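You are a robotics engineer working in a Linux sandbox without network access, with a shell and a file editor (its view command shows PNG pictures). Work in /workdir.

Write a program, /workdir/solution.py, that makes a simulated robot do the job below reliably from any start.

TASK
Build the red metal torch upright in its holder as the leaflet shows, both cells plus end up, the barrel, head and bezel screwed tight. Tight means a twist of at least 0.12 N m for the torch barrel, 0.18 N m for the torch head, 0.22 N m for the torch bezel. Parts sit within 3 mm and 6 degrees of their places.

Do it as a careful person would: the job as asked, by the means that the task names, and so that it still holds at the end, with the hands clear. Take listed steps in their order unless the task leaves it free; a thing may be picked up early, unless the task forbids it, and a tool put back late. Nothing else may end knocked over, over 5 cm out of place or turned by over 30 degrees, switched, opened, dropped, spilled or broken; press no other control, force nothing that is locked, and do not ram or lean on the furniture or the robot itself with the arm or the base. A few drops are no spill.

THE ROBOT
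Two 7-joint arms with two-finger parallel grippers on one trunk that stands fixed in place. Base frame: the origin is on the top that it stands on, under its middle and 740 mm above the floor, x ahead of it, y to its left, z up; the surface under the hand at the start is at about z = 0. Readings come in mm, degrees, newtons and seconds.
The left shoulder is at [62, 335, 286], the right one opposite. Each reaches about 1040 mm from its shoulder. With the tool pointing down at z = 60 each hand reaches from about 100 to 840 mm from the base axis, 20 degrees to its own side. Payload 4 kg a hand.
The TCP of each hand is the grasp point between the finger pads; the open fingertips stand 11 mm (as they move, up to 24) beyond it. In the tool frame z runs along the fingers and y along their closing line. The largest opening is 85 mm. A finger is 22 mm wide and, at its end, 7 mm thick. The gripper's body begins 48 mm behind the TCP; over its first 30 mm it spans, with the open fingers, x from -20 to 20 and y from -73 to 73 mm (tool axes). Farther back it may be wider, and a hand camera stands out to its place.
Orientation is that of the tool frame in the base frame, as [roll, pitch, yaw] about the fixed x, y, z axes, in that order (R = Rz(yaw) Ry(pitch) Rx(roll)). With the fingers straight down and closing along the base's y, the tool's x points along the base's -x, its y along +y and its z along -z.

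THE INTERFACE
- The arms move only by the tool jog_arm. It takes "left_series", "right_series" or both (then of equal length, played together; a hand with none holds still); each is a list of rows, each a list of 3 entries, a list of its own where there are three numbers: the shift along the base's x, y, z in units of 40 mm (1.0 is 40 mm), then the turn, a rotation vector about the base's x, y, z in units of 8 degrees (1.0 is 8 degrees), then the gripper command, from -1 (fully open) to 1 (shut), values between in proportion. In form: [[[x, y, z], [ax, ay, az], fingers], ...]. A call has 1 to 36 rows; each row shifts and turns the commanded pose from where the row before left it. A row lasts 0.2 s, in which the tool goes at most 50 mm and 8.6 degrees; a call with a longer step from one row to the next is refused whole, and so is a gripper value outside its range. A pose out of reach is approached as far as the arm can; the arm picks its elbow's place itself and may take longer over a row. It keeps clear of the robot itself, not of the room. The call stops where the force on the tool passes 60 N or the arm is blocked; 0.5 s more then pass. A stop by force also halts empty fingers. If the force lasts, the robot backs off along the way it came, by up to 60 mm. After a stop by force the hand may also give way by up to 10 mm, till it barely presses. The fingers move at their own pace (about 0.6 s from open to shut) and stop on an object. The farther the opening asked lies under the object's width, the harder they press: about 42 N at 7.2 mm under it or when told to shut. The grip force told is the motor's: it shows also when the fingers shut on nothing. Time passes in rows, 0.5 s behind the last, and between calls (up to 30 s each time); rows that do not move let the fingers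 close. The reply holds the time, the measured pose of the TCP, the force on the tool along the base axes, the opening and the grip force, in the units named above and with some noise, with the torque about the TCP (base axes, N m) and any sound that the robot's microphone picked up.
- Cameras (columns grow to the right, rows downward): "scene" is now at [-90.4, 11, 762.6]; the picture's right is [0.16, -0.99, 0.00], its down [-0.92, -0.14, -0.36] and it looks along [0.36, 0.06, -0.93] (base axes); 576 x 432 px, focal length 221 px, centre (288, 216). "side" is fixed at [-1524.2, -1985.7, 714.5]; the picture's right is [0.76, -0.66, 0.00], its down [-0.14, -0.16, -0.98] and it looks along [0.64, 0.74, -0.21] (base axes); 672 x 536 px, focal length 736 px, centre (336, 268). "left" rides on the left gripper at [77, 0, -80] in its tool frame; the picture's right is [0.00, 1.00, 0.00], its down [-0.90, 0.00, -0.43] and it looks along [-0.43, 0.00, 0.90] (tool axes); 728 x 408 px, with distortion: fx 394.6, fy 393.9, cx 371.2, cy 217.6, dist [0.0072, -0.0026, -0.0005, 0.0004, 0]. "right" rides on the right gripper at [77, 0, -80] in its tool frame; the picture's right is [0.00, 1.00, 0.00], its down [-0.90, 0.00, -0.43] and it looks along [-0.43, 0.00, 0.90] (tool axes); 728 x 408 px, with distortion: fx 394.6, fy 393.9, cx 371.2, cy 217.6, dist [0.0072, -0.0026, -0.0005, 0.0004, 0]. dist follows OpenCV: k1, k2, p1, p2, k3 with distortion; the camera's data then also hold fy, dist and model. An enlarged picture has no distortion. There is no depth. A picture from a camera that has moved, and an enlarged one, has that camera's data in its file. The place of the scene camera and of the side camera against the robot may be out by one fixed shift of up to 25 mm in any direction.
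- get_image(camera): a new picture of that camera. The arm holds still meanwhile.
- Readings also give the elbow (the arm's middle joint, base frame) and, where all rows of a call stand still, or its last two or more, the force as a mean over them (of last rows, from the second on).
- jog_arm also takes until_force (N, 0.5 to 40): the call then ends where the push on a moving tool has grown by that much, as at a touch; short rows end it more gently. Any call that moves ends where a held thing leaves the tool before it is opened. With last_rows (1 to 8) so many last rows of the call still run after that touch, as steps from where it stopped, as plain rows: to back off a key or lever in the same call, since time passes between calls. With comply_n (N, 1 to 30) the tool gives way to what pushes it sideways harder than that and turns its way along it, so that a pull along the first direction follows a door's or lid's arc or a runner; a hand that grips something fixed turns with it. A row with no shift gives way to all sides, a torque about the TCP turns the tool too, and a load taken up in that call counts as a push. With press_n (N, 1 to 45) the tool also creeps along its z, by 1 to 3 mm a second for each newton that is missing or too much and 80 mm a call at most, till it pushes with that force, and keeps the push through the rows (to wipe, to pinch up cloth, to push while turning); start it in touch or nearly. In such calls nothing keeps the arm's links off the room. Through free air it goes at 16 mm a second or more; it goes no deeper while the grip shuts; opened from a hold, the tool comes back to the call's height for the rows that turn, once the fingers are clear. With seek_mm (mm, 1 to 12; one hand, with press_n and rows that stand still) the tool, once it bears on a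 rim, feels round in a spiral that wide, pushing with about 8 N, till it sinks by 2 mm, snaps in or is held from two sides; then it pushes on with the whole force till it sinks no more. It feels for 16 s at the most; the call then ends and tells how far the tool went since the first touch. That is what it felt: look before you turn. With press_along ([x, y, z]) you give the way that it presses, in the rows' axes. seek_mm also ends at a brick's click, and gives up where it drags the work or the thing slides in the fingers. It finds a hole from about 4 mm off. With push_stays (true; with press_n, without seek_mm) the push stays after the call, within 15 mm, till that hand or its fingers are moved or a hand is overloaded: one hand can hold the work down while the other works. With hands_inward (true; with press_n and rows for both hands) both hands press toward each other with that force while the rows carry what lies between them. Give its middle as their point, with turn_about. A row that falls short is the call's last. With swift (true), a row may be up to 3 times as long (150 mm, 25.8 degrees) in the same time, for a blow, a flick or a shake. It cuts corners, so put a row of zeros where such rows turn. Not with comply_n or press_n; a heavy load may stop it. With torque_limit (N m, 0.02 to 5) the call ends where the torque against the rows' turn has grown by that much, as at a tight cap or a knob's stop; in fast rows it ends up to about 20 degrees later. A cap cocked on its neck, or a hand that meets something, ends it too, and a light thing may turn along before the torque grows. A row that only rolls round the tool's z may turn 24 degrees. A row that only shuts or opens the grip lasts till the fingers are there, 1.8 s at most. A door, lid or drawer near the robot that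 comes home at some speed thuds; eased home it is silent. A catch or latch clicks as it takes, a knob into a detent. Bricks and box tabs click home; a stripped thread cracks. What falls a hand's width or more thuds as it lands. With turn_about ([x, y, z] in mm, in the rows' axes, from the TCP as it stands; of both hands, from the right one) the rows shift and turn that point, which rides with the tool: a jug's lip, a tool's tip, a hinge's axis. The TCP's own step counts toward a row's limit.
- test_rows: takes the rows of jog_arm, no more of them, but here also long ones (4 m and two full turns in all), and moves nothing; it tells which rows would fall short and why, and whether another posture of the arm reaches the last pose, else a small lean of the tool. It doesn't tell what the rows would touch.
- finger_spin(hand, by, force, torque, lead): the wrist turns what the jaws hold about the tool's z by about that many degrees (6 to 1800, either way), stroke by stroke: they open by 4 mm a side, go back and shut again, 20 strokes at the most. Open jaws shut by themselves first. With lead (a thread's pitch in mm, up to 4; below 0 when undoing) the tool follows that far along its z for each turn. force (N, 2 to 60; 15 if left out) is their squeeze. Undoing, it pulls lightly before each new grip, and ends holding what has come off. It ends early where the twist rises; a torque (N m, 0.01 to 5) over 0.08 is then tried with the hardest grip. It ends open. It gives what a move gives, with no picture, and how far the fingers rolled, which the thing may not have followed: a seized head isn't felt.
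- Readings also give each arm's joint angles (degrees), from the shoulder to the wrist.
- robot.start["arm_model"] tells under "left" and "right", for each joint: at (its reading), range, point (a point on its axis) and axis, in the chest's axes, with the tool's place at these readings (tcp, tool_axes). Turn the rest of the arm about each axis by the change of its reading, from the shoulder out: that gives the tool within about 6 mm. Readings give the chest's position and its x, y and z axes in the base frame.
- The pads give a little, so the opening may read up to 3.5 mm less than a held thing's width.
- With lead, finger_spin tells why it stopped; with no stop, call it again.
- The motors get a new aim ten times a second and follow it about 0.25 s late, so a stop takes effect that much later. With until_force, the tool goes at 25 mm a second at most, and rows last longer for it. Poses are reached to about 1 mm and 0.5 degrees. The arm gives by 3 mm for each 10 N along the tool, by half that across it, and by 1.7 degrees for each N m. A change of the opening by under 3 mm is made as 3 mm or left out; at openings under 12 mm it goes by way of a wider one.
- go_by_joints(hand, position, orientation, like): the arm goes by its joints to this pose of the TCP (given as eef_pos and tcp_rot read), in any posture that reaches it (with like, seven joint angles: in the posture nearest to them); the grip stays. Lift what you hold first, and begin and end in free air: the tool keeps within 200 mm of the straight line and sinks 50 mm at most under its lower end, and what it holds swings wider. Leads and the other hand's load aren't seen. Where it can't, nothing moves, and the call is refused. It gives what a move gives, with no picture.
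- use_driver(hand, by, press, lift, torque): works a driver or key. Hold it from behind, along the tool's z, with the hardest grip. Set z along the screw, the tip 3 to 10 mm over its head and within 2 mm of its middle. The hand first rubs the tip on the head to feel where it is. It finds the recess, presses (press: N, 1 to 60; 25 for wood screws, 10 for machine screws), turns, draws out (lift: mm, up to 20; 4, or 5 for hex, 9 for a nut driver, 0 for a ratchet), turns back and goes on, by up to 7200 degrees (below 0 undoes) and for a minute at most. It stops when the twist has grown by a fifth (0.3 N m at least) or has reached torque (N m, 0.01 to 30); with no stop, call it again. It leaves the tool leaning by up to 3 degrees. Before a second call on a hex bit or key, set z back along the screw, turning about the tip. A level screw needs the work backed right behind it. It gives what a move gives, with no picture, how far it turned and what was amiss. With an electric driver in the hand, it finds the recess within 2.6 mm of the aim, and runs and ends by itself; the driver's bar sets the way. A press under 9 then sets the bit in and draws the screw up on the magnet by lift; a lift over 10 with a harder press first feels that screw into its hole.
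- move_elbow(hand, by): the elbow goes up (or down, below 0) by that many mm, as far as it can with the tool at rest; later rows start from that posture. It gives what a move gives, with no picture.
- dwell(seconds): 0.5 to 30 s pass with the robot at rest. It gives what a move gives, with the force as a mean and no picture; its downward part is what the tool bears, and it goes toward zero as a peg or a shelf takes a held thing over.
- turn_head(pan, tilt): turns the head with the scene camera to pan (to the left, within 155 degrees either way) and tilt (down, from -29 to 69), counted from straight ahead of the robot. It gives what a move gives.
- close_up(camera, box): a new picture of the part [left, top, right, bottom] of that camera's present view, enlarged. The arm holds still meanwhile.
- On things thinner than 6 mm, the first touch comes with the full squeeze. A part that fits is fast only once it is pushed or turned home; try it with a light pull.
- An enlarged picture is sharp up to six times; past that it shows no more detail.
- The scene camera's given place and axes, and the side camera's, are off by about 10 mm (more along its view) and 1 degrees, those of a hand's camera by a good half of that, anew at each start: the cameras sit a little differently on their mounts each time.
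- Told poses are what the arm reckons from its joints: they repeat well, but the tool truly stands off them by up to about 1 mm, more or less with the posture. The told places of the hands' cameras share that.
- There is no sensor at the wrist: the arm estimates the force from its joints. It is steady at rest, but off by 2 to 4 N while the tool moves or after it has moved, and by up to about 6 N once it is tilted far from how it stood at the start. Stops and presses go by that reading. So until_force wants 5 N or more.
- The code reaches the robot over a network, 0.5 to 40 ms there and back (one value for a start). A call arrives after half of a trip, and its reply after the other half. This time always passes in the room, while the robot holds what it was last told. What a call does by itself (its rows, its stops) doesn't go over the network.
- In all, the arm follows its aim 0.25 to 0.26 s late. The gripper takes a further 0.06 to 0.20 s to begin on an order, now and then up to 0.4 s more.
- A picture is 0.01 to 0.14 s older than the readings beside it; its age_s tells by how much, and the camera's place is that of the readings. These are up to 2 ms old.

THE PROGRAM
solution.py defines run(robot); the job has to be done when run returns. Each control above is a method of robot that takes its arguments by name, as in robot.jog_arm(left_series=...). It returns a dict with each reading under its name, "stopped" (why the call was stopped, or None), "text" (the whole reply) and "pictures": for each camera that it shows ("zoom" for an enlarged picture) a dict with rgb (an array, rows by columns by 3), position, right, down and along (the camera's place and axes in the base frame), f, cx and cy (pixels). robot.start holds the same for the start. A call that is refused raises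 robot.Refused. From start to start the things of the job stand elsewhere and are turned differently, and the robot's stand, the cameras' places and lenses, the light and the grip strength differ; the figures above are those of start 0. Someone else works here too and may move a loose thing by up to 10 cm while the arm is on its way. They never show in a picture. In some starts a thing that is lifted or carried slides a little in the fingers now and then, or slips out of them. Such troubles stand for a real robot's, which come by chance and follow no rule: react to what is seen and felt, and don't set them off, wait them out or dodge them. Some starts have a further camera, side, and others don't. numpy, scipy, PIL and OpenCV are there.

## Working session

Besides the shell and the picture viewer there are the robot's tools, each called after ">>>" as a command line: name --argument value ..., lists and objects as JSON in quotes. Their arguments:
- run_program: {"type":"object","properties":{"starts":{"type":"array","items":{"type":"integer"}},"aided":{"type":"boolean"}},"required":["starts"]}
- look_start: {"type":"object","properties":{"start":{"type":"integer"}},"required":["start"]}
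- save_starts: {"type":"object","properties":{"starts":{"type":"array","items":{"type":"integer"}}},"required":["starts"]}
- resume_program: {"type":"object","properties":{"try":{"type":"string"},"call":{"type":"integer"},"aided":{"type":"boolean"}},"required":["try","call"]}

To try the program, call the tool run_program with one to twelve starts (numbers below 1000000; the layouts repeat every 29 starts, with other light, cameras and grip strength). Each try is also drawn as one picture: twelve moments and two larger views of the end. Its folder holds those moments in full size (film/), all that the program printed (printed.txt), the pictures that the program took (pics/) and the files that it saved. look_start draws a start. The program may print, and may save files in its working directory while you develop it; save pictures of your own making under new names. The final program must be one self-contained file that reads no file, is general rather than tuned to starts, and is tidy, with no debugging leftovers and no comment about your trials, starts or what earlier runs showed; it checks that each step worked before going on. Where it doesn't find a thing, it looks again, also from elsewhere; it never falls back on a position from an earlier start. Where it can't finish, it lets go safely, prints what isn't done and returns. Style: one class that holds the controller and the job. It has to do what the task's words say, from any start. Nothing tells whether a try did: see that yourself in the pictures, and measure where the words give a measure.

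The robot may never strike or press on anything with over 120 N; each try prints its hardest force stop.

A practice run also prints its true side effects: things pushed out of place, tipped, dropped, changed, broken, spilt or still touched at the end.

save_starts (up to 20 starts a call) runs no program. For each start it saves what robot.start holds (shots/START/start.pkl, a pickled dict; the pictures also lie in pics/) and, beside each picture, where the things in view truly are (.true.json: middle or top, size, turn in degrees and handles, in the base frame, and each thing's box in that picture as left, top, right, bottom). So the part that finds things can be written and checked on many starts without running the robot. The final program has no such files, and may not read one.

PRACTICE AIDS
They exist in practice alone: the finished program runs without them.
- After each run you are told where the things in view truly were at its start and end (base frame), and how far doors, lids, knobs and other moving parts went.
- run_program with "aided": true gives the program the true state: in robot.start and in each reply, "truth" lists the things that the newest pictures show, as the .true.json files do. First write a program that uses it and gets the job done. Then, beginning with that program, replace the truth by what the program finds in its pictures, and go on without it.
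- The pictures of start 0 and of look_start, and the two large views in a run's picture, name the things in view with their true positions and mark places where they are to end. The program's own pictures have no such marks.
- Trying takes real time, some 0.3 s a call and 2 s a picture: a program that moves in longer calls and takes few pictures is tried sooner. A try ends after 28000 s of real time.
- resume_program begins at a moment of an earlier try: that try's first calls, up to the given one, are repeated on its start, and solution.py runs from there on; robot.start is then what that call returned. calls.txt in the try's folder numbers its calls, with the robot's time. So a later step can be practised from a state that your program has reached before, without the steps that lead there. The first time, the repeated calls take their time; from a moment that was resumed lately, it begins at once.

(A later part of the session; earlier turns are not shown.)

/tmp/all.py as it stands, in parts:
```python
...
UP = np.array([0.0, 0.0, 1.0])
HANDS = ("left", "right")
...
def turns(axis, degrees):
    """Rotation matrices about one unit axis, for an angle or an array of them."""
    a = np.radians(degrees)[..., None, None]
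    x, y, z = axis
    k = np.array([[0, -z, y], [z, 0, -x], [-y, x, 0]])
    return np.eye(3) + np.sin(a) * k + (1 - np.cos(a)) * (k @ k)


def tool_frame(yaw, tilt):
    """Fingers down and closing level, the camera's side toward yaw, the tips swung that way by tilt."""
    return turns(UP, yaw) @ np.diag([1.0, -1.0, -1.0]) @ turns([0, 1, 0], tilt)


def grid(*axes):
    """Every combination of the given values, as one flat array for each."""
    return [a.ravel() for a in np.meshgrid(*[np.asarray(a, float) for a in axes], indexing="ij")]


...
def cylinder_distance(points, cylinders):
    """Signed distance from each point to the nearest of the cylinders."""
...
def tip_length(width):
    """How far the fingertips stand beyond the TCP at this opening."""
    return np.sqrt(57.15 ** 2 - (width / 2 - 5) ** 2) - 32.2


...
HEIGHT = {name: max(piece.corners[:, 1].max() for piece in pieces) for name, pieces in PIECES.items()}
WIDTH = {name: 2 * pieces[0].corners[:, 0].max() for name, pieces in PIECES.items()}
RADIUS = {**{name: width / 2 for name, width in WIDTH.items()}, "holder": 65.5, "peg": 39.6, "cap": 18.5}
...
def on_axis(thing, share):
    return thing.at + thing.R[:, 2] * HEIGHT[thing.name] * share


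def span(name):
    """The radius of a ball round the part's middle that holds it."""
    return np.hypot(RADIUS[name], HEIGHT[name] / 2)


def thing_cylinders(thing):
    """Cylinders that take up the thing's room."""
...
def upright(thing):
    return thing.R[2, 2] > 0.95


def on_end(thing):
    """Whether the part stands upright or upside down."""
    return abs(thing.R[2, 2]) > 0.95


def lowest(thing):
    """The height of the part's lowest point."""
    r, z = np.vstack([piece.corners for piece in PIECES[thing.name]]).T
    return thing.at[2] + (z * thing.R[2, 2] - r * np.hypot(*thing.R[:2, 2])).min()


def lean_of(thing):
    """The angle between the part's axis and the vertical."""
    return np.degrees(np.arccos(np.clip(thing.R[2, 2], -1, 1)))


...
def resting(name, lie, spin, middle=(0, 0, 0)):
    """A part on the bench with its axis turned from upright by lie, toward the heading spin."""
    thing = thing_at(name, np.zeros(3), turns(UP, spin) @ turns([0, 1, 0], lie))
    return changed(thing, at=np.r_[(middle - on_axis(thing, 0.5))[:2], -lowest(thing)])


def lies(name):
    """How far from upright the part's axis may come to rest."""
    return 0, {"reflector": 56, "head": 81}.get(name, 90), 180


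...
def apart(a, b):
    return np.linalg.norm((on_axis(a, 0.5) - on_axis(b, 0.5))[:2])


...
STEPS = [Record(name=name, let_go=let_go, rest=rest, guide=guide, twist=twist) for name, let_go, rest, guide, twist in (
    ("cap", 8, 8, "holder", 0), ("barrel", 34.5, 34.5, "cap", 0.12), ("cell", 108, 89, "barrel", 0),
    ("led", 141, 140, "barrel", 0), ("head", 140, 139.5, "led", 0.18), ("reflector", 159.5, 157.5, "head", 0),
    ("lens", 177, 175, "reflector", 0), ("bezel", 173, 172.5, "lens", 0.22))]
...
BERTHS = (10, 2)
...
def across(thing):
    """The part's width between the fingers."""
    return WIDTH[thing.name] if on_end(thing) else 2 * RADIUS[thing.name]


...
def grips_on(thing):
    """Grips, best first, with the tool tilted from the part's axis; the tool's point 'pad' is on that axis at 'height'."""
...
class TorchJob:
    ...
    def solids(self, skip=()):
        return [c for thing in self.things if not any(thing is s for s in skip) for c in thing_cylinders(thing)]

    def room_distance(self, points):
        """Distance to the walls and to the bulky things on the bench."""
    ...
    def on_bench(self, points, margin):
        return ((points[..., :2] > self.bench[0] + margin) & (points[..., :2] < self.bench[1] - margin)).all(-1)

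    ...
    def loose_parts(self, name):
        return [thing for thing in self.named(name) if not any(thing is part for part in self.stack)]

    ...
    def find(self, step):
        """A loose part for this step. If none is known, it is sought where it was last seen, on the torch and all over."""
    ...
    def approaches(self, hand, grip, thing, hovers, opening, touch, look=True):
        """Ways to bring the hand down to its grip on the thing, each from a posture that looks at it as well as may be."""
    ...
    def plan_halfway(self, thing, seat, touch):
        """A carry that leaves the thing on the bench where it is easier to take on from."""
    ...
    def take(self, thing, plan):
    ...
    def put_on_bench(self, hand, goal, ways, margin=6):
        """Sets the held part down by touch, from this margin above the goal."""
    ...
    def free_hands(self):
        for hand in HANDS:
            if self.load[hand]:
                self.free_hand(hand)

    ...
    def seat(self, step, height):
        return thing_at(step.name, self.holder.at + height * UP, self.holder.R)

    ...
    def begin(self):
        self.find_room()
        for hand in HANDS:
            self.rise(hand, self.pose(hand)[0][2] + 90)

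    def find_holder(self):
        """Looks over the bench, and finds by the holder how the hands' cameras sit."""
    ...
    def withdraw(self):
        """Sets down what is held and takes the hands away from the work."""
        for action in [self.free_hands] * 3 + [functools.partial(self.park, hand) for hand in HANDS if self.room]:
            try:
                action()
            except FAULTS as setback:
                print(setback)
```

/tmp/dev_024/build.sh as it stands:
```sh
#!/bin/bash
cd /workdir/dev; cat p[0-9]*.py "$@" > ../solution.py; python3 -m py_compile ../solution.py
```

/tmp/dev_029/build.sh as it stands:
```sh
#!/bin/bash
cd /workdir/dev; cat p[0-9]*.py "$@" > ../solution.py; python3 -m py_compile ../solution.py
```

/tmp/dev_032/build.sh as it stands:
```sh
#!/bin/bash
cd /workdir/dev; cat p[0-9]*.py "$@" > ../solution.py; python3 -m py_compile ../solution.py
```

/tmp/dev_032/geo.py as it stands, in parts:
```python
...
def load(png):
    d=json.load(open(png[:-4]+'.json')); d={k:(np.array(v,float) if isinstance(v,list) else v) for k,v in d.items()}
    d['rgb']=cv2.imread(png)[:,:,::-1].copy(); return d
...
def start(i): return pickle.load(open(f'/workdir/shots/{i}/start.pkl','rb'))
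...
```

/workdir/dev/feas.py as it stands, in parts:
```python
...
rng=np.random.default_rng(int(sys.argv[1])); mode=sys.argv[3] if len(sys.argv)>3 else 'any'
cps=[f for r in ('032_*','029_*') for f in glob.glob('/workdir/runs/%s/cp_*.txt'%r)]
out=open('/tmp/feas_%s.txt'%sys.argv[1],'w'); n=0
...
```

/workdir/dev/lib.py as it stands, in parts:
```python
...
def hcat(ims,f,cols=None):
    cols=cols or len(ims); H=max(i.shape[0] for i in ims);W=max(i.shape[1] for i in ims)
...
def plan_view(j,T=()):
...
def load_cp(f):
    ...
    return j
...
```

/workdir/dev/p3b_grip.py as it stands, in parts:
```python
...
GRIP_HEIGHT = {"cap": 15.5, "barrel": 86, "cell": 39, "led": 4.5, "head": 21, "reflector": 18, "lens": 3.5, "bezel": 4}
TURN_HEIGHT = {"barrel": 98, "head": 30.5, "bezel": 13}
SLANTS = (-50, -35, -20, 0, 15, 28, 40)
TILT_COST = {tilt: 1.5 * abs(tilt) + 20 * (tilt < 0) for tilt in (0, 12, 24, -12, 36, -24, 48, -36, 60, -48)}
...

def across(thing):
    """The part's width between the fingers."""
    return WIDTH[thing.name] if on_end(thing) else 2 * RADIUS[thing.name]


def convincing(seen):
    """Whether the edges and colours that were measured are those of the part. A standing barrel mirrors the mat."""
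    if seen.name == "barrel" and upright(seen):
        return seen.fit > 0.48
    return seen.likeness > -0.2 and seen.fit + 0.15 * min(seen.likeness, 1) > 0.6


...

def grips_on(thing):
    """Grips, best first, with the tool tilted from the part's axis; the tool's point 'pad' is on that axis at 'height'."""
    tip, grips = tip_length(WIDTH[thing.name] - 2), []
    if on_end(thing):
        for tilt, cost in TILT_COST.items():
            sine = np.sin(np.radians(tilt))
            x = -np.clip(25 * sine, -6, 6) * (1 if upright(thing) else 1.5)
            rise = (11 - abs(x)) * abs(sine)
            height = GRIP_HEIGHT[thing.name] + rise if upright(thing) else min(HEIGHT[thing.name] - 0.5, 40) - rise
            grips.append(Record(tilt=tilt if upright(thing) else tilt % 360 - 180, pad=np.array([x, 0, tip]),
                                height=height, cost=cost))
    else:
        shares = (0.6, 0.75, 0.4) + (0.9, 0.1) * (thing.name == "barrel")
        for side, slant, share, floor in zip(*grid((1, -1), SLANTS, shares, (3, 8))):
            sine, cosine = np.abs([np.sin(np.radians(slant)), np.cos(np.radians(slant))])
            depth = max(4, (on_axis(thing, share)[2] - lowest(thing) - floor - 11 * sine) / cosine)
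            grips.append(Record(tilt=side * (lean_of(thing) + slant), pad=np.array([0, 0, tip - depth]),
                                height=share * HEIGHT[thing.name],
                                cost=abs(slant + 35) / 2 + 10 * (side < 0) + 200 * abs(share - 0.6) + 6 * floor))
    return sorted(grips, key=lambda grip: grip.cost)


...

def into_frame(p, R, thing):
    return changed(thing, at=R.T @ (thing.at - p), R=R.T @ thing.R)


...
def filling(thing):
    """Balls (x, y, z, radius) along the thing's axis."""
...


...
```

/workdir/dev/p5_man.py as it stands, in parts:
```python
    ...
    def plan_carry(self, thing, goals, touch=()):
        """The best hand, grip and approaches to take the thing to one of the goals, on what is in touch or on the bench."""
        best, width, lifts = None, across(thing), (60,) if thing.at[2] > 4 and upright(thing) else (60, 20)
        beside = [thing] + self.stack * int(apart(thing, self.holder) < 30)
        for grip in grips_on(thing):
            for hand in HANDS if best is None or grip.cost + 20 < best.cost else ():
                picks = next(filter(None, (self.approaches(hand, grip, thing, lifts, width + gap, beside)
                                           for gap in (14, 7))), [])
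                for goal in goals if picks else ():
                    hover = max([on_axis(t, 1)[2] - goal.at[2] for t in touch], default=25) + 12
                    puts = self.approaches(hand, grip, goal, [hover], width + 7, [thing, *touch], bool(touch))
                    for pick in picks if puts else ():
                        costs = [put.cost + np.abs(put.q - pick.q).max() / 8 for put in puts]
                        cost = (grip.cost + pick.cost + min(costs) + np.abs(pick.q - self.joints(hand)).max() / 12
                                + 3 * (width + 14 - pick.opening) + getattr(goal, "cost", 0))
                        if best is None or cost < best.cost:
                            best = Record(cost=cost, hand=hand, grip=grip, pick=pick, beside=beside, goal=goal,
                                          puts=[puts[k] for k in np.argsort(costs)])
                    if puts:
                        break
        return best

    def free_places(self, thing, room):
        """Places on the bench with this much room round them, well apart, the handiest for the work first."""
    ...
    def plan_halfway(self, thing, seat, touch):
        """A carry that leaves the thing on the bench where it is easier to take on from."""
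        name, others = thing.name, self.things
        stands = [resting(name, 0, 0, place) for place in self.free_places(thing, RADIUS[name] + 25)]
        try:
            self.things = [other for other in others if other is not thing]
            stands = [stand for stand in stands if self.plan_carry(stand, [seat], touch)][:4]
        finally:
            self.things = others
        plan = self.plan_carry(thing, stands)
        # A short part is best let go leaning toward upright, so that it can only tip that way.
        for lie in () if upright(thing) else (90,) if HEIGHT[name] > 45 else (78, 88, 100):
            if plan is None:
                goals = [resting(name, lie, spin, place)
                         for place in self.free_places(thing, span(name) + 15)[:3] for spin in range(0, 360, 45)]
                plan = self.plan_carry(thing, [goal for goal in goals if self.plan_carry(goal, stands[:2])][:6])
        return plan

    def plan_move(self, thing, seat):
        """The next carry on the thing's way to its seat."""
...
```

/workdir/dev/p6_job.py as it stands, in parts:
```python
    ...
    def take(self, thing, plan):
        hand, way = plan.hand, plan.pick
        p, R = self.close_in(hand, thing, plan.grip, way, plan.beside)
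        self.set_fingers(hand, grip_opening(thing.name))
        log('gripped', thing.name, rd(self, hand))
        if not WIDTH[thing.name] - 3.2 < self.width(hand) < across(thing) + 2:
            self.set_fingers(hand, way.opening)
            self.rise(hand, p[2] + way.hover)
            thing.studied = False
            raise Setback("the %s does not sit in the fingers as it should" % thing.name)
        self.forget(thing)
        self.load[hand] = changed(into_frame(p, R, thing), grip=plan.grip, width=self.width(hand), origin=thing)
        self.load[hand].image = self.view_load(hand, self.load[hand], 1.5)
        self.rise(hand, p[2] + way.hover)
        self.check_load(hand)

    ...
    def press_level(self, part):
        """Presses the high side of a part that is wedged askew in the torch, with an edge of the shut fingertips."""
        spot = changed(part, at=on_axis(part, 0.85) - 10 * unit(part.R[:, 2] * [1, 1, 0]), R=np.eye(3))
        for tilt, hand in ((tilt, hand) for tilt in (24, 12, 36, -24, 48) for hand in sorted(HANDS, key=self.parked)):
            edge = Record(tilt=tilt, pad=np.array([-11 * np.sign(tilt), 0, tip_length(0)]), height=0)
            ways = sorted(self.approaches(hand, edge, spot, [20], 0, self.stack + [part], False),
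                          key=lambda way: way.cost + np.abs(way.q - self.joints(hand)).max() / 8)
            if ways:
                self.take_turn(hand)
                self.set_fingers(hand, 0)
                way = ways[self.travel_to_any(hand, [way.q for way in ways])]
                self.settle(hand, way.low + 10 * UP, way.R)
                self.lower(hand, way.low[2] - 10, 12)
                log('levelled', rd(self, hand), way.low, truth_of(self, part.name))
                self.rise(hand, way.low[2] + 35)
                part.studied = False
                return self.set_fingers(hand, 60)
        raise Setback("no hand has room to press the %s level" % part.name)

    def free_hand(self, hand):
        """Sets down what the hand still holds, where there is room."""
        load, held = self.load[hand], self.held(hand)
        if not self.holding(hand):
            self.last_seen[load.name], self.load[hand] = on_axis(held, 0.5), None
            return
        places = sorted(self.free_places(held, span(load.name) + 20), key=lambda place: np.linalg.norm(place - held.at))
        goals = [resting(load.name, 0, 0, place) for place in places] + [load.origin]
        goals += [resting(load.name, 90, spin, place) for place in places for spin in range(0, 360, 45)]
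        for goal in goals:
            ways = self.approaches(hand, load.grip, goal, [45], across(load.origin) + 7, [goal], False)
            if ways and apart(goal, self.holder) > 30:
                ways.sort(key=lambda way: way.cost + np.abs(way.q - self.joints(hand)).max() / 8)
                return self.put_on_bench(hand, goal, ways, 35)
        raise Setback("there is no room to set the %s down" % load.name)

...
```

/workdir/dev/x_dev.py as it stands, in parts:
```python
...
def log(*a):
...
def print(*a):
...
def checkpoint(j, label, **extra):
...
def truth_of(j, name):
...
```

```bash
pkill -f feas.py; cd /workdir/dev; export OMP_NUM_THREADS=1 OPENBLAS_NUM_THREADS=1; cat > /tmp/t5.py <<'E'
exec(open('/workdir/dev/lib.py').read())
import time
ims=[]
for f,name,spin,at in (('029_start66/cp_419','cell',-13,(92,434)),('029_start61/cp_124','cap',85,(213,90)),('029_start65/cp_107','barrel',-87,(160,391)),('029_start61/cp_171','cap',-172,(261,-38))):
    j=load_cp('/workdir/runs/%s.txt'%f); step=STEPS[len(j.stack)-1]; j.berth=2
    old=j.loose_parts(name)[0]; j.things=[t for t in j.things if t is not old]
    t=resting(name,90,spin,(*at,0)); j.things.insert(0,t); t0=time.time()
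    ok=[(h[0],int(g.tilt),int(g.height)) for g in grips_on(t) for h in HANDS if j.approaches(h,g,t,(60,20),across(t)+7,[t])]
    print(f,name,j.holder.at.round(),len(ok),sorted(set(ok))[:30],'%.0fs'%(time.time()-t0))
    im=plan_view(j); cy=im.shape[1]-int((at[1]+1000)/4); im=im[:,max(cy-100,0):cy+100]
    ims.append(cv2.resize(im[20:220],None,fx=2.5,fy=2.5,interpolation=0))
hcat(ims,'/tmp/a.png',2)
E
python3 /tmp/t5.py
```

```text
029_start66/cp_419 cell [175. 380.   0.] 0 [] 0s
029_start61/cp_124 cap [175. -20.   0.] 0 [] 1s
029_start65/cp_107 barrel [175.  80.   0.] 0 [] 1s
029_start61/cp_171 cap [175. -20.   0.] 0 [] 5s
```

View /tmp/a.png

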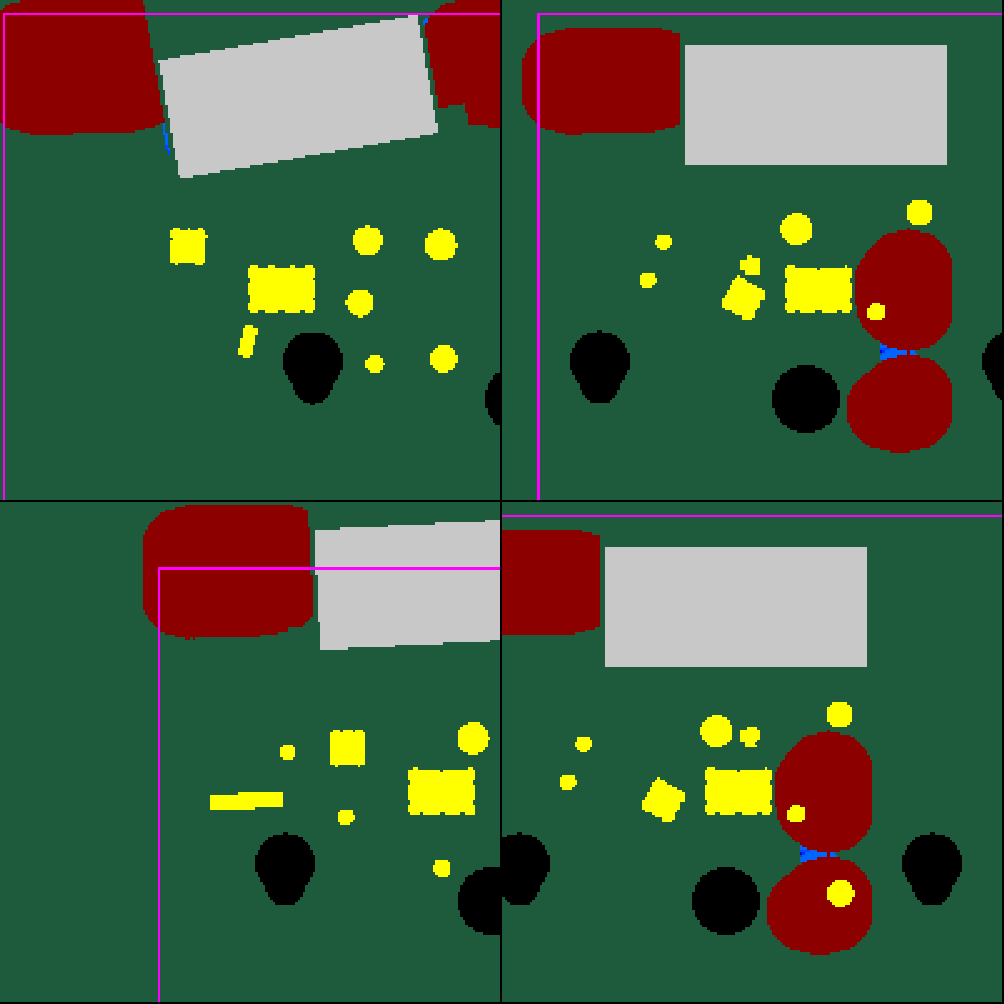

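```bash
cd /workdir/dev; cp -r /workdir/dev /tmp/dev_032b; python3 - <<'E'
import re
def sub(f,a,b):
    s=open(f).read(); assert s.count(a)==1,(f,a,s.count(a)); open(f,'w').write(s.replace(a,b))
s=open('p3b_grip.py').read()
a=s.index('def across(thing)'); b=s.index('def convincing'); s=s[:a]+s[b:]
a=s.index('def grips_on(thing)'); b=s.index('def into_frame')
s=s[:a]+'''def grip_at(height, pad, tilt, cost=0, lean=0, roll=0, widths=(0, 0)):
    """A grip with the tool's point 'pad' on the part's axis at this height, and the tool tilted from that axis.

    On a lying part the tool may lean to a side, and be rolled to close along the axis. What the fingers
    then hold measures between the widths."""
    return Record(height=height, pad=np.array(pad, float), tilt=tilt, cost=cost, lean=lean, roll=roll, widths=widths)


def standing_grips(thing):
    name, width = thing.name, WIDTH[thing.name]
    for tilt, cost in TILT_COST.items():
        sine = np.sin(np.radians(tilt))
        x = -np.clip(25 * sine, -6, 6) * (1 if upright(thing) else 1.5)
        rise = (11 - abs(x)) * abs(sine)
        height = GRIP_HEIGHT[name] + rise if upright(thing) else min(HEIGHT[name] - 0.5, 40) - rise
        yield grip_at(height, (x, 0, tip_length(width - 2)), tilt if upright(thing) else tilt % 360 - 180, cost,
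                      widths=(width, width))


def lying_grips(thing):
    name, widths = thing.name, (WIDTH[thing.name], 2 * RADIUS[thing.name])
    tip, length = tip_length(widths[0] - 2), HEIGHT[name]
    for side, share in zip(*grid((1, -1), (0.6, 0.75, 0.4) + (0.9, 0.1) * (name == "barrel"))):
        cost = 10 * (side < 0) + 200 * abs(share - 0.6)
        for slant, floor in zip(*grid(SLANTS, (3, 8))):
            sine, cosine = np.abs([np.sin(np.radians(slant)), np.cos(np.radians(slant))])
            depth = max(4, (on_axis(thing, share)[2] - lowest(thing) - floor - 11 * sine) / cosine)
            yield grip_at(share * length, (0, 0, tip - depth), side * (lean_of(thing) + slant),
                          cost + abs(slant + 35) / 2 + 6 * floor, widths=widths)
        for lean in (-18, 18):
            yield grip_at(share * length, (0, 0, tip - 4), side * lean_of(thing), cost + 150, lean, widths=widths)
    if name in ("cap", "cell", "head", "bezel"):
        for lean, roll in zip(*grid((0, -20, 20, -40, 40), (90, -90))):
            yield grip_at(length / 2, (0, 0, tip_length(length - 2) - 4), 90, 200 + abs(lean), lean, roll, (length, length))


def grips_on(thing):
    """The grips to carry the part by, best first."""
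    return sorted((standing_grips if on_end(thing) else lying_grips)(thing), key=lambda grip: grip.cost)


def turning_grips(name):
    """Grips for screwing, best first, with the part's widest band in the middle of the pads."""
    pad = (0, 0, tip_length(WIDTH[name] - 2) - 12)
    return [grip_at(TURN_HEIGHT[name], pad, tilt, cost) for tilt, cost in TILT_COST.items() if cost < 80]


def azimuths(thing, grip):
    """The sides of the part from which it can be gripped."""
    if not on_end(thing):
        return np.array([180.0 * (grip.tilt < 0) + grip.lean])
    return np.arange(30.0, 390, 60 if thing.name == "cap" else 15)


def tool_poses(thing, grip, sides):
    R = thing.R @ tool_frame(sides, grip.tilt) @ turns(UP, grip.roll)
    return thing.at + grip.height * thing.R[:, 2] - R @ grip.pad, R


'''+s[b:]
open('p3b_grip.py','w').write(s)
sub('p6_job.py','''        if not WIDTH[thing.name] - 3.2 < self.width(hand) < across(thing) + 2:''','''        if not plan.grip.widths[0] - 3.2 < self.width(hand) < plan.grip.widths[1] + 2:''')
sub('p6_job.py','''across(load.origin) + 7''','''load.grip.widths[1] + 7''')
sub('p6_job.py','''Record(tilt=tilt, pad=np.array([-11 * np.sign(tilt), 0, tip_length(0)]), height=0)''','''grip_at(0, (-11 * np.sign(tilt), 0, tip_length(0)), tilt)''')
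sub('p5_man.py','''        best, width, lifts = None, across(thing), (60,) if thing.at[2] > 4 and upright(thing) else (60, 20)
        beside = [thing] + self.stack * int(apart(thing, self.holder) < 30)
        for grip in grips_on(thing):
''','''        best, lifts = None, (60,) if thing.at[2] > 4 and upright(thing) else (60, 20)
        beside = [thing] + self.stack * int(apart(thing, self.holder) < 30)
        for grip in grips_on(thing):
            width = grip.widths[1]
''')
E
grep -n "across(" p*.py
cat > /workdir/dev/feas2.py <<'E'
"""Offline: which kinds of grip can pick a lying part near obstacles?"""
exec(open('/workdir/dev/lib.py').read())
import time
rng=np.random.default_rng(int(sys.argv[1]))
cps=[f for r in ('032_*','029_*') for f in glob.glob('/workdir/runs/%s/cp_*.txt'%r) if 'start61' not in f]
out=open('/tmp/feas_%s.txt'%sys.argv[1],'w'); n=0
while n<int(sys.argv[2]):
    f=cps[rng.integers(len(cps))]; j=load_cp(f); j.berth=2
    if not j.stack or len(j.stack)>8 or j.stack[-1].twist or any(j.load.values()): continue
    step=STEPS[len(j.stack)-1]; name=step.name
    if not j.loose_parts(name) or name=='lens': continue
    old=j.loose_parts(name)[0]; j.things=[t for t in j.things if any(t is s for s in j.stack) or t.name=='peg']
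    for rep in range(6):
        for _ in range(100):
            at=j.holder.at+(old.at-j.holder.at)*rng.uniform(0,1.1)+np.r_[rng.normal(0,90,2),0]
            t=resting(name,lies(name)[1],rng.uniform(0,360),at); B=filling(t)
            gap=min((cylinder_distance(B[:,:3]*[1,1,0]+5*UP,j.solids())-B[:,3]).min(),(cylinder_distance(B[:,:3],j.fixed)-B[:,3]).min(),(j.room_distance(B[:,:3])-B[:,3]).min())
            if gap>0 and j.on_bench(at,20): break
        j.things.insert(0,t); n+=1; G=grips_on(t)
        can=lambda gs: any(j.approaches(h,g,t,(60,20),g.widths[1]+7,[t]) for g in gs for h in HANDS)
        res='plain' if can([g for g in G if not g.lean and not g.roll]) else ('lean' if can([g for g in G if g.lean and not g.roll]) else '')+('end' if can([g for g in G if g.roll]) else '') or 'NONE'
        gf=(cylinder_distance(B[:,:3],j.fixed)-B[:,3]).min(); gr=(j.room_distance(B[:,:3])-B[:,3]).min()
        near=min([(round(float((cylinder_distance(B[:,:3]*[1,1,0]+5*UP,thing_cylinders(o))-B[:,3]).min())),o.name) for o in j.things if o is not t])
        print(res,name,f[14:],'spin %.0f'%np.degrees(np.arctan2(t.R[1,2],t.R[0,2])),at[:2].round(),'fixed %.0f room %.0f'%(gf,gr),near,file=out,flush=True)
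        j.things.pop(0)
E
export OMP_NUM_THREADS=1 OPENBLAS_NUM_THREADS=1; (timeout 400 python3 feas2.py 5 400 &  sleep 2; timeout 400 python3 feas2.py 6 400; wait); cat /tmp/feas_[56].txt | cut -d' ' -f1 | sort | uniq -c; grep -hv plain /tmp/feas_[56].txt | cut -d' ' -f1,2 | sort | uniq -c; grep -h NONE /tmp/feas_[56].txt | head -20
```

```text
     38 NONE
     12 end
     12 lean
      5 leanend
    737 plain
      9 NONE barrel
      3 NONE bezel
      9 NONE cell
      1 NONE head
     11 NONE led
      5 NONE reflector
      2 end bezel
      2 end cap
      8 end cell
      4 lean barrel
      2 lean cell
      5 lean led
      1 lean reflector
      1 leanend bezel
      2 leanend cell
      2 leanend head
NONE led 032_start112/cp_426.txt spin 37 [102. -34.] fixed 39 room 241 (25, 'holder')
NONE led 032_start112/cp_426.txt spin 32 [109.  30.] fixed 44 room 236 (16, 'holder')
NONE led 032_start112/cp_426.txt spin -85 [ 65. -43.] fixed 9 room 272 (63, 'holder')
NONE cell 029_start65/cp_527.txt spin 145 [107.  73.] fixed 58 room 233 (5, 'holder')
NONE cell 029_start65/cp_527.txt spin 178 [97. 20.] fixed 17 room 241 (14, 'holder')
NONE barrel 032_start111/cp_109.txt spin 1 [390. 325.] fixed 219 room 1 (84, 'peg')
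NONE barrel 032_start111/cp_109.txt spin -157 [ 64. 256.] fixed 6 room 214 (95, 'peg')
NONE cell 032_start105/cp_317.txt spin -121 [ 69. -41.] fixed 13 room 232 (48, 'holder')
NONE cell 032_start105/cp_317.txt spin -142 [ 91. -12.] fixed 15 room 210 (21, 'holder')
NONE barrel 032_start105/cp_92.txt spin 137 [368. 373.] fixed 220 room 2 (212, 'peg')
NONE reflector 029_start95/cp_1060.txt spin 9 [ -8. 428.] fixed 50 room 221 (124, 'holder')
NONE cell 029_start81/cp_397.txt spin 100 [ -26. -544.] fixed 156 room 21 (96, 'peg')
NONE reflector 029_start79/cp_737.txt spin -17 [ 77. -54.] fixed 18 room 132 (4, 'holder')
NONE reflector 029_start79/cp_737.txt spin -119 [ 57. -62.] fixed 9 room 116 (24, 'holder')
NONE head 032_start111/cp_492.txt spin -36 [68. 40.] fixed 0 room 239 (42, 'holder')
NONE reflector 032_start124/cp_651.txt spin 139 [-34. 323.] fixed 5 room 196 (150, 'holder')
NONE reflector 032_start124/cp_651.txt spin -158 [14. 75.] fixed 1 room 243 (261, 'holder')
NONE led 029_start73/cp_391.txt spin -5 [100.  -9.] fixed 32 room 236 (22, 'holder')
NONE led 029_start73/cp_391.txt spin 17 [101. -37.] fixed 39 room 234 (27, 'holder')
NONE barrel 029_start65/cp_230.txt spin -179 [349. 482.] fixed 222 room 28 (209, 'peg')
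```

```bash
cd /workdir/dev; python3 - <<'E'
def sub(f,a,b):
    s=open(f).read(); assert s.count(a)==1,(f,a,s.count(a)); open(f,'w').write(s.replace(a,b))
sub('p5_man.py','''            if plan is None:
                goals = [resting(name, lie, spin, place)
                         for place in self.free_places(thing, span(name) + 15)[:3] for spin in range(0, 360, 45)]
                plan = self.plan_carry(thing, [goal for goal in goals if self.plan_carry(goal, stands[:2])][:6])
''','''            goals = [resting(name, lie, spin, place)
                     for place in self.free_places(thing, span(name) + 15)[:3] for spin in range(0, 360, 45)]
            while plan is None and (option := self.plan_carry(thing, goals)):
                goals = [goal for goal in goals if goal is not option.goal]
                plan = option if self.plan_carry(option.goal, stands[:2]) else None
''')
E
cat x_spill.py; sed -i "s/cps=\[f for r in ('032_\*','029_\*') for f in glob.glob('\/workdir\/runs\/%s\/cp_\*.txt'%r)\]/cps=[f for r in ('032_*','029_*') for f in glob.glob('\/workdir\/runs\/%s\/cp_*.txt'%r) if 'start61' not in f]/" feas.py
export OMP_NUM_THREADS=1 OPENBLAS_NUM_THREADS=1; (timeout 500 python3 feas.py 7 200 down &  sleep 2; timeout 500 python3 feas.py 8 200 lie; wait); cat /tmp/feas_7.txt | cut -c1-170; cut -c1-4 /tmp/feas_8.txt | sort | uniq -c; grep -v ", 0, np" /tmp/feas_8.txt
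```

```text
_advance = TorchJob.advance
def _spill(j, step, lie):
    name = step.name; thing = j.find(step)
    if not upright(thing): return
    places = j.free_places(thing, 55)[:2]
    plan = None
    for z in range(0, 150, 12):
        goals = [resting(name, lie, spin, place) for place in places for spin in range(0, 360, 60)]
        plan = j.plan_carry(thing, [changed(g, at=g.at + z * UP) for g in goals])
        if plan: break
    log('SPILL', name, lie, z, plan and (plan.hand, plan.grip.tilt))
    if not plan: return
    j.take(thing, plan); hand = plan.hand
    way = plan.puts[j.travel_to_any(hand, [w.q for w in plan.puts])]
    p, R = j.aligned(hand, plan.goal); j.settle(hand, p, R); j.let_go(hand, way, p[2] + 45)
    log('SPILT', truth_of(j, name))
def advance(j, step):
    rng = vars(_J).setdefault('rng', np.random.default_rng(int(abs(np.sum(j.robot.start['left_eef_pos']) + j.robot.start['pictures']['left']['rgb'].sum()))))
    done = vars(_J).setdefault('spilt', {'barrel'})
    if step.name not in done:
        done.add(step.name)
        lie = 140 if step.name in ('lens', 'cell') else rng.choice([90, 140])
        if rng.random() < 0.7: _spill(j, step, lie)
    return _advance(j, step)
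TorchJob.advance = advance
OK   032_start123/cp_720.txt lens 180 spin 160 [266. -22.] fixed 180 room 108 (5, 'bezel') (10, 'right', -120, 78, np.False_) 14s
OK   029_start70/cp_409.txt led 180 spin 89 [89. 82.] fixed 53 room 235 (41, 'reflector') (10, 'left', 144, 88, np.False_) 34s
OK   029_start65/cp_837.txt lens 180 spin 56 [252.   7.] fixed 166 room 116 (25, 'holder') (10, 'right', -120, 78, np.False_) 28s
OK   029_start73/cp_67.txt cap 180 spin -66 [269.   5.] fixed 180 room 94 (40, 'holder') (10, 'left', -132, 100, np.False_) 110s
OK   032_start113/cp_68.txt cap 180 spin -116 [ 34. 575.] fixed 180 room 234 (2, 'cell') (10, 'left', 156, 100, np.False_) 24s
OK   032_start113/cp_284.txt cap 180 spin 35 [147. 271.] fixed 39 room 197 (35, 'holder') (10, 'right', -120, 78, np.False_) 11s
OK   032_start113/cp_988.txt reflector 180 spin -122 [250. -32.] fixed 163 room 82 (168, 'bezel') (10, 'left', -120, 78, np.False_) 33s
OK   032_start111/cp_453.txt led 180 spin 69 [  49. -112.] fixed 54 room 257 (23, 'reflector') (10, 'left', -132, 88, np.False_) 27s
OK   029_start81/cp_693.txt lens 180 spin 135 [ 237. -246.] fixed 126 room 206 (21, 'holder') (10, 'right', -120, 78, np.False_) 23s
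OK   032_start113/cp_1047.txt reflector 180 spin 134 [189. 290.] fixed 66 room 159 (15, 'holder') (10, 'left', -120, 78, np.False_) 19s
OK   029_start70/cp_71.txt cap 180 spin 128 [ 83. 493.] fixed 98 room 209 (65, 'holder') (10, 'left', -120, 78, np.False_) 16s
OK   029_start72/cp_560.txt led 180 spin 2 [ 336. -239.] fixed 228 room 271 (107, 'reflector') (10, 'left', -120, 78, np.False_) 29s
OK   029_start85/cp_846.txt bezel 180 spin -134 [307. 204.] fixed 203 room 75 (73, 'holder') (10, 'left', 144, 78, np.False_) 70s
OK   029_start95/cp_1096.txt lens 180 spin -154 [ 49. 409.] fixed 10 room 245 (68, 'holder') (2, 'left', -120, 78, np.False_) 26s
OK   029_start84/cp_409.txt led 180 spin -93 [ 91. 411.] fixed 24 room 239 (33, 'holder') (10, 'left', -120, 78, np.False_) 14s
      1 NONE
     28 OK  
OK   032_start115/cp_545.txt cell 90 spin 134 [ 82. 236.] fixed 23 room 239 (67, 'peg') (10, 'right', -118, 90, np.False_) 19s
OK   029_start65/cp_68.txt cap 90 spin 165 [344. 350.] fixed 215 room 78 (75, 'cell') (10, 'left', 90, 78, np.False_) 16s
OK   032_start111/cp_369.txt cell 90 spin 176 [248.  70.] fixed 165 room 88 (7, 'holder') (10, 'left', -105, 90, np.False_) 21s
OK   029_start65/cp_230.txt barrel 90 spin 54 [240. 469.] fixed 118 room 9 (156, 'peg') (10, 'left', -90, 90, np.False_) 12s
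OK   032_start115/cp_570.txt cell 90 spin 73 [112.  98.] fixed 69 room 220 (9, 'holder') (10, 'right', 90, 90, np.False_) 18s
NONE 032_start105/cp_388.txt led 90 spin -46 [106.  -0.] fixed 38 room 207 (16, 'holder')  27s
OK   032_start105/cp_317.txt cell 90 spin -80 [ 36. 173.] fixed 83 room 223 (57, 'cell') (10, 'left', -70, 90, np.False_) 10s
OK   029_start66/cp_464.txt cell 90 spin 55 [260. 193.] fixed 181 room 110 (3, 'head') (10, 'right', 118, 90, np.False_) 29s
OK   032_start107/cp_491.txt head 81 spin 79 [ 49. 150.] fixed 76 room 253 (52, 'holder') (10, 'right', 81, 78, np.False_) 11s
OK   029_start85/cp_70.txt cap 90 spin -41 [ 24. 531.] fixed 136 room 177 (59, 'cell') (10, 'left', 105, 78, np.False_) 9s
OK   032_start112/cp_426.txt led 90 spin 156 [ 68. -36.] fixed 9 room 269 (57, 'holder') (2, 'right', 130, 78, np.False_) 29s
OK   029_start95/cp_690.txt cell 90 spin 170 [ 42. 417.] fixed 23 room 250 (68, 'holder') (10, 'left', 90, 90, np.False_) 21s
OK   029_start73/cp_428.txt head 81 spin -95 [ 171. -193.] fixed 101 room 168 (23, 'bezel') (10, 'left', 81, 78, np.False_) 14s
OK   029_start73/cp_67.txt cap 90 spin 22 [ 97. -72.] fixed 47 room 232 (12, 'led') (10, 'left', 90, 78, np.False_) 15s
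OK   032_start128/cp_505.txt led 90 spin 121 [ 70. 149.] fixed 96 room 247 (46, 'lens') (10, 'right', 90, 78, np.False_) 18s
```

```bash
cd /workdir/dev; python3 - <<'E'
import pickle
P={s:pickle.load(open(f'/workdir/shots/{s}/start.pkl','rb'))['left_eef_pos'] for s in (1,4,5,6)}
print(P)
open('x_trial.py','w').write('''
_STARTS = %r
_SCENES = {1: [('down', 'reflector'), ('down', 'lens'), ('down', 'led')], 4: [('down', 'bezel'), ('down', 'head'), ('down', 'cap')],
           5: [('base', 'cell'), ('mast', 'lens'), ('lean', 'barrel'), ('end', 'cell'), ('lean', 'cell')], 6: [('end', 'head'), ('end', 'cap'), ('end', 'bezel'), ('down', 'reflector')]}
_grips_on = grips_on; _ONLY = [None]
def grips_on(thing):
    G = _grips_on(thing)
    if _ONLY[0] is thing: G = [g for g in G if (g.roll if _ONLY[1] == 'end' else g.lean and not g.roll)]
    return G
def _carry(j, thing, plan):
    log('plan', thing.name, plan.hand, vars(plan.grip), 'to', lean_of(plan.goal), plan.goal.at, 'berth', j.berth)
    j.take(thing, plan); j.put_on_bench(plan.hand, plan.goal, plan.puts); log('now', truth_of(j, thing.name))
def _tries(j, n, f):
    for _ in range(n):
        try:
            j.free_hands(); j.berth = 10
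            if f(): return True
        except Setback as s: print(s)
def _scene(j, kind, name):
    step = next(s for s in STEPS if s.name == name); seat = j.seat(step, step.let_go)
    def spill():
        thing = j.find(step)
        if kind in ('base', 'mast'):
            j.berth = 2
            c, r = ((60, 330), 48) if kind == 'base' else ((0, 0), 54)
            for gap in (6, 10, 14, 20):
                goals = [resting(name, 0, 0, np.r_[c, 0] + (r + gap + RADIUS[name]) * turns(UP, a)[:, 0]) for a in (-110, -90, -60, 60, 90)]
                plan = j.plan_carry(thing, [g for g in goals if cylinder_distance(g.at + 5 * UP, j.solids()) > 30])
                if plan: log('gap', gap); _carry(j, thing, plan); j.things[0].studied = False; return True
            return True
        if lean_of(thing) > (150 if kind == 'down' else 45): return True
        for lie in (180, 160, 140, 120, 105, 90) if kind == 'down' else (90,):
            plan = j.plan_carry(thing, [resting(name, lie, spin, place) for place in j.free_places(thing, 55)[:2] for spin in range(0, 360, 60)]) if lie - lean_of(thing) < 112 else None
            if plan: _carry(j, thing, plan); j.things[0].studied = False; return False
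        log('no spill plan'); return True
    log('SCENE', kind, name); _tries(j, 5, spill); log('SPILT', truth_of(j, name))
    moves = [0]
    def recover():
        thing = j.find(step)
        if upright(thing) and moves[0]: return True
        if kind in ('end', 'lean') and not moves[0]: _ONLY[:] = thing, kind
        for j.berth in BERTHS:
            plan = j.plan_halfway(thing, seat, j.stack)
            if plan: break
        if not plan: log('no plan'); return True
        _carry(j, thing, plan); moves[0] += 1; j.things[0].studied = False
    log('RESULT', kind, name, _tries(j, 7, recover), truth_of(j, name))
def run(robot):
    try:
        j = TorchJob(robot); j.begin(); j.find_holder()
        for kind, name in _SCENES[min(_STARTS, key=lambda s: np.linalg.norm(np.array(_STARTS[s]) - robot.start['left_eef_pos']))]:
            _scene(j, kind, name); checkpoint(j, '%%d' %% _J.calls)
        j.withdraw()
    except Exception:
        log(_tb.format_exc())
''' % {k:[float(x) for x in v] for k,v in P.items()})
E
./build.sh x_dev.py x_trial.py
```

```text
{1: [434.1, 152.2, 311.1], 4: [463.3, 422.6, 309.0], 5: [375.3, -26.5, 270.7], 6: [285.3, 360.5, 344.0]}
```

>>> run_program --starts '[1,4,5,6]' --aided true

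```text
start 1: the program ran to its end; ended at 2179 s after 917 calls; force stops 0; side effects: none; picture: runs/033_start1/film.png
truly, at the start (base frame, mm): tail cap middle [91.0, 189.0, 16.0], turned -10.0 degrees; round cell middle [10.0, 176.0, 25.0], turned -65.0 degrees; round cell middle [240.0, 251.0, 25.0], turned 19.0 degrees; led holder middle [12.0, -144.0, 7.0], turned -37.0 degrees; wide reflector middle [263.0, -196.0, 12.0], turned -123.0 degrees; round lens middle [130.0, -202.0, 5.0], turned 112.0 degrees; torch barrel middle [300.0, 26.0, 16.0], turned -104.0 degrees; torch head middle [205.0, -91.0, 21.0], turned -152.0 degrees; torch bezel middle [247.0, -326.0, 10.0], turned -83.0 degrees; leaflet middle [448.0, -44.0, 133.0], turned -89.0 degrees; lens carton middle [490.0, -370.0, 45.0], turned -93.0 degrees; reflector carton middle [485.0, 315.0, 60.0], turned -88.0 degrees; barrel peg middle [195.0, 130.0, 14.0], turned -90.0 degrees
truly, at the end (base frame, mm):

start 4: the program ran to its end; ended at 1052 s after 603 calls; force stops 0; side effects: mt head is still touched; picture: runs/033_start4/film.png
truly, at the start (base frame, mm): tail cap middle [209.0, 331.0, 16.0], turned -39.0 degrees; round cell middle [52.0, 131.0, 25.0], turned -60.0 degrees; round cell middle [245.0, 275.0, 25.0], turned -6.0 degrees; led holder middle [-39.0, -233.0, 7.0], turned -169.0 degrees; wide reflector middle [222.0, -237.0, 12.0], turned 35.0 degrees; round lens middle [300.0, -219.0, 5.0], turned 14.0 degrees; torch barrel middle [265.0, 162.0, 16.0], turned -96.0 degrees; torch head middle [226.0, 85.0, 21.0], turned 23.0 degrees; torch bezel middle [216.0, -20.0, 10.0], turned 5.0 degrees; leaflet middle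 [453.0, 17.0, 133.0], turned -89.0 degrees; reflector carton middle [485.0, 365.0, 60.0], turned -88.0 degrees; lens carton middle [490.0, -320.0, 45.0], turned -93.0 degrees; barrel peg middle [196.0, 192.0, 14.0], turned -67.0 degrees
truly, at the end (base frame, mm):

start 5: the program ran to its end; ended at 1204 s after 588 calls; force stops 0; side effects: none; picture: runs/033_start5/film.png
truly, at the start (base frame, mm): tail cap middle [58.0, -78.0, 16.0], turned -3.0 degrees; round cell middle [115.0, 131.0, 25.0], turned -61.0 degrees; round cell middle [185.0, 274.0, 25.0], turned 62.0 degrees; led holder middle [99.0, 46.0, 7.0], turned 49.0 degrees; wide reflector middle [76.0, -222.0, 12.0], turned -100.0 degrees; round lens middle [159.0, -303.0, 5.0], turned -14.0 degrees; torch barrel middle [292.0, -156.0, 16.0], turned 123.0 degrees; torch head middle [297.0, -238.0, 21.0], turned -8.0 degrees; torch bezel middle [289.0, -338.0, 10.0], turned -93.0 degrees; leaflet middle [490.0, -44.0, 133.0], turned -93.0 degrees; leaflet middle [494.0, -720.0, 133.0], turned -90.0 degrees; lens carton middle [540.0, -370.0, 45.0], turned -93.0 degrees; barrel peg middle [245.0, 130.0, 14.0], turned -90.0 degrees; burnt module middle [245.0, -560.0, 20.0], turned -70.0 degrees; thumb nut middle [175.0, -673.0, 123.0], turned -90.0 degrees; lantern hood middle [175.0, -720.0, 120.0], turned -90.0 degrees
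truly, at the end (base frame, mm): tail cap middle [58.0, -78.0, 16.0], turned -3.0 degrees; round cell middle [185.0, -135.0, 25.0], turned 100.0 degrees; round cell middle [189.0, -213.0, 25.0], turned 127.0 degrees; led holder middle [99.0, 46.0, 7.0], turned 49.0 degrees; wide reflector middle [76.0, -222.0, 12.0], turned -100.0 degrees; round lens middle [280.0, -23.0, 5.0], turned -123.0 degrees; torch barrel middle [263.0, -135.0, 58.0], turned 91.0 degrees; torch head middle [297.0, -238.0, 21.0], turned -8.0 degrees; torch bezel middle [289.0, -338.0, 10.0], turned -93.0 degrees

start 6: the program ran to its end; ended at 4288 s after 1527 calls; force stops 0; side effects: none; picture: runs/033_start6/film.png
truly, at the start (base frame, mm): tail cap middle [120.0, 165.0, 16.0], turned -69.0 degrees; round cell middle [59.0, 232.0, 25.0], turned -15.0 degrees; round cell middle [146.0, 378.0, 25.0], turned -121.0 degrees; led holder middle [-1.0, -124.0, 7.0], turned 53.0 degrees; wide reflector middle [137.0, -198.0, 12.0], turned 167.0 degrees; round lens middle [307.0, -108.0, 5.0], turned -157.0 degrees; torch barrel middle [330.0, 224.0, 16.0], turned -117.0 degrees; torch head middle [321.0, 72.0, 21.0], turned 123.0 degrees; torch bezel middle [268.0, -23.0, 10.0], turned 60.0 degrees; leaflet middle [497.0, 70.0, 133.0], turned -89.0 degrees; barrel peg middle [245.0, 230.0, 14.0], turned -90.0 degrees; reflector carton middle [535.0, 415.0, 60.0], turned -88.0 degrees
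truly, at the end (base frame, mm): tail cap middle [254.0, 158.0, 17.0], turned -74.0 degrees; round cell middle [59.0, 232.0, 25.0], turned -15.0 degrees; round cell middle [146.0, 378.0, 25.0], turned -121.0 degrees; led holder middle [-1.0, -124.0, 7.0], turned 53.0 degrees; wide reflector middle [171.0, -28.0, 13.0], turned -153.0 degrees; round lens middle [307.0, -108.0, 5.0], turned -157.0 degrees; torch barrel middle [330.0, 224.0, 16.0], turned -117.0 degrees; torch head middle [280.0, 88.0, 21.0], turned 45.0 degrees; torch bezel middle [87.0, 151.0, 10.0], turned -93.0 degrees
```

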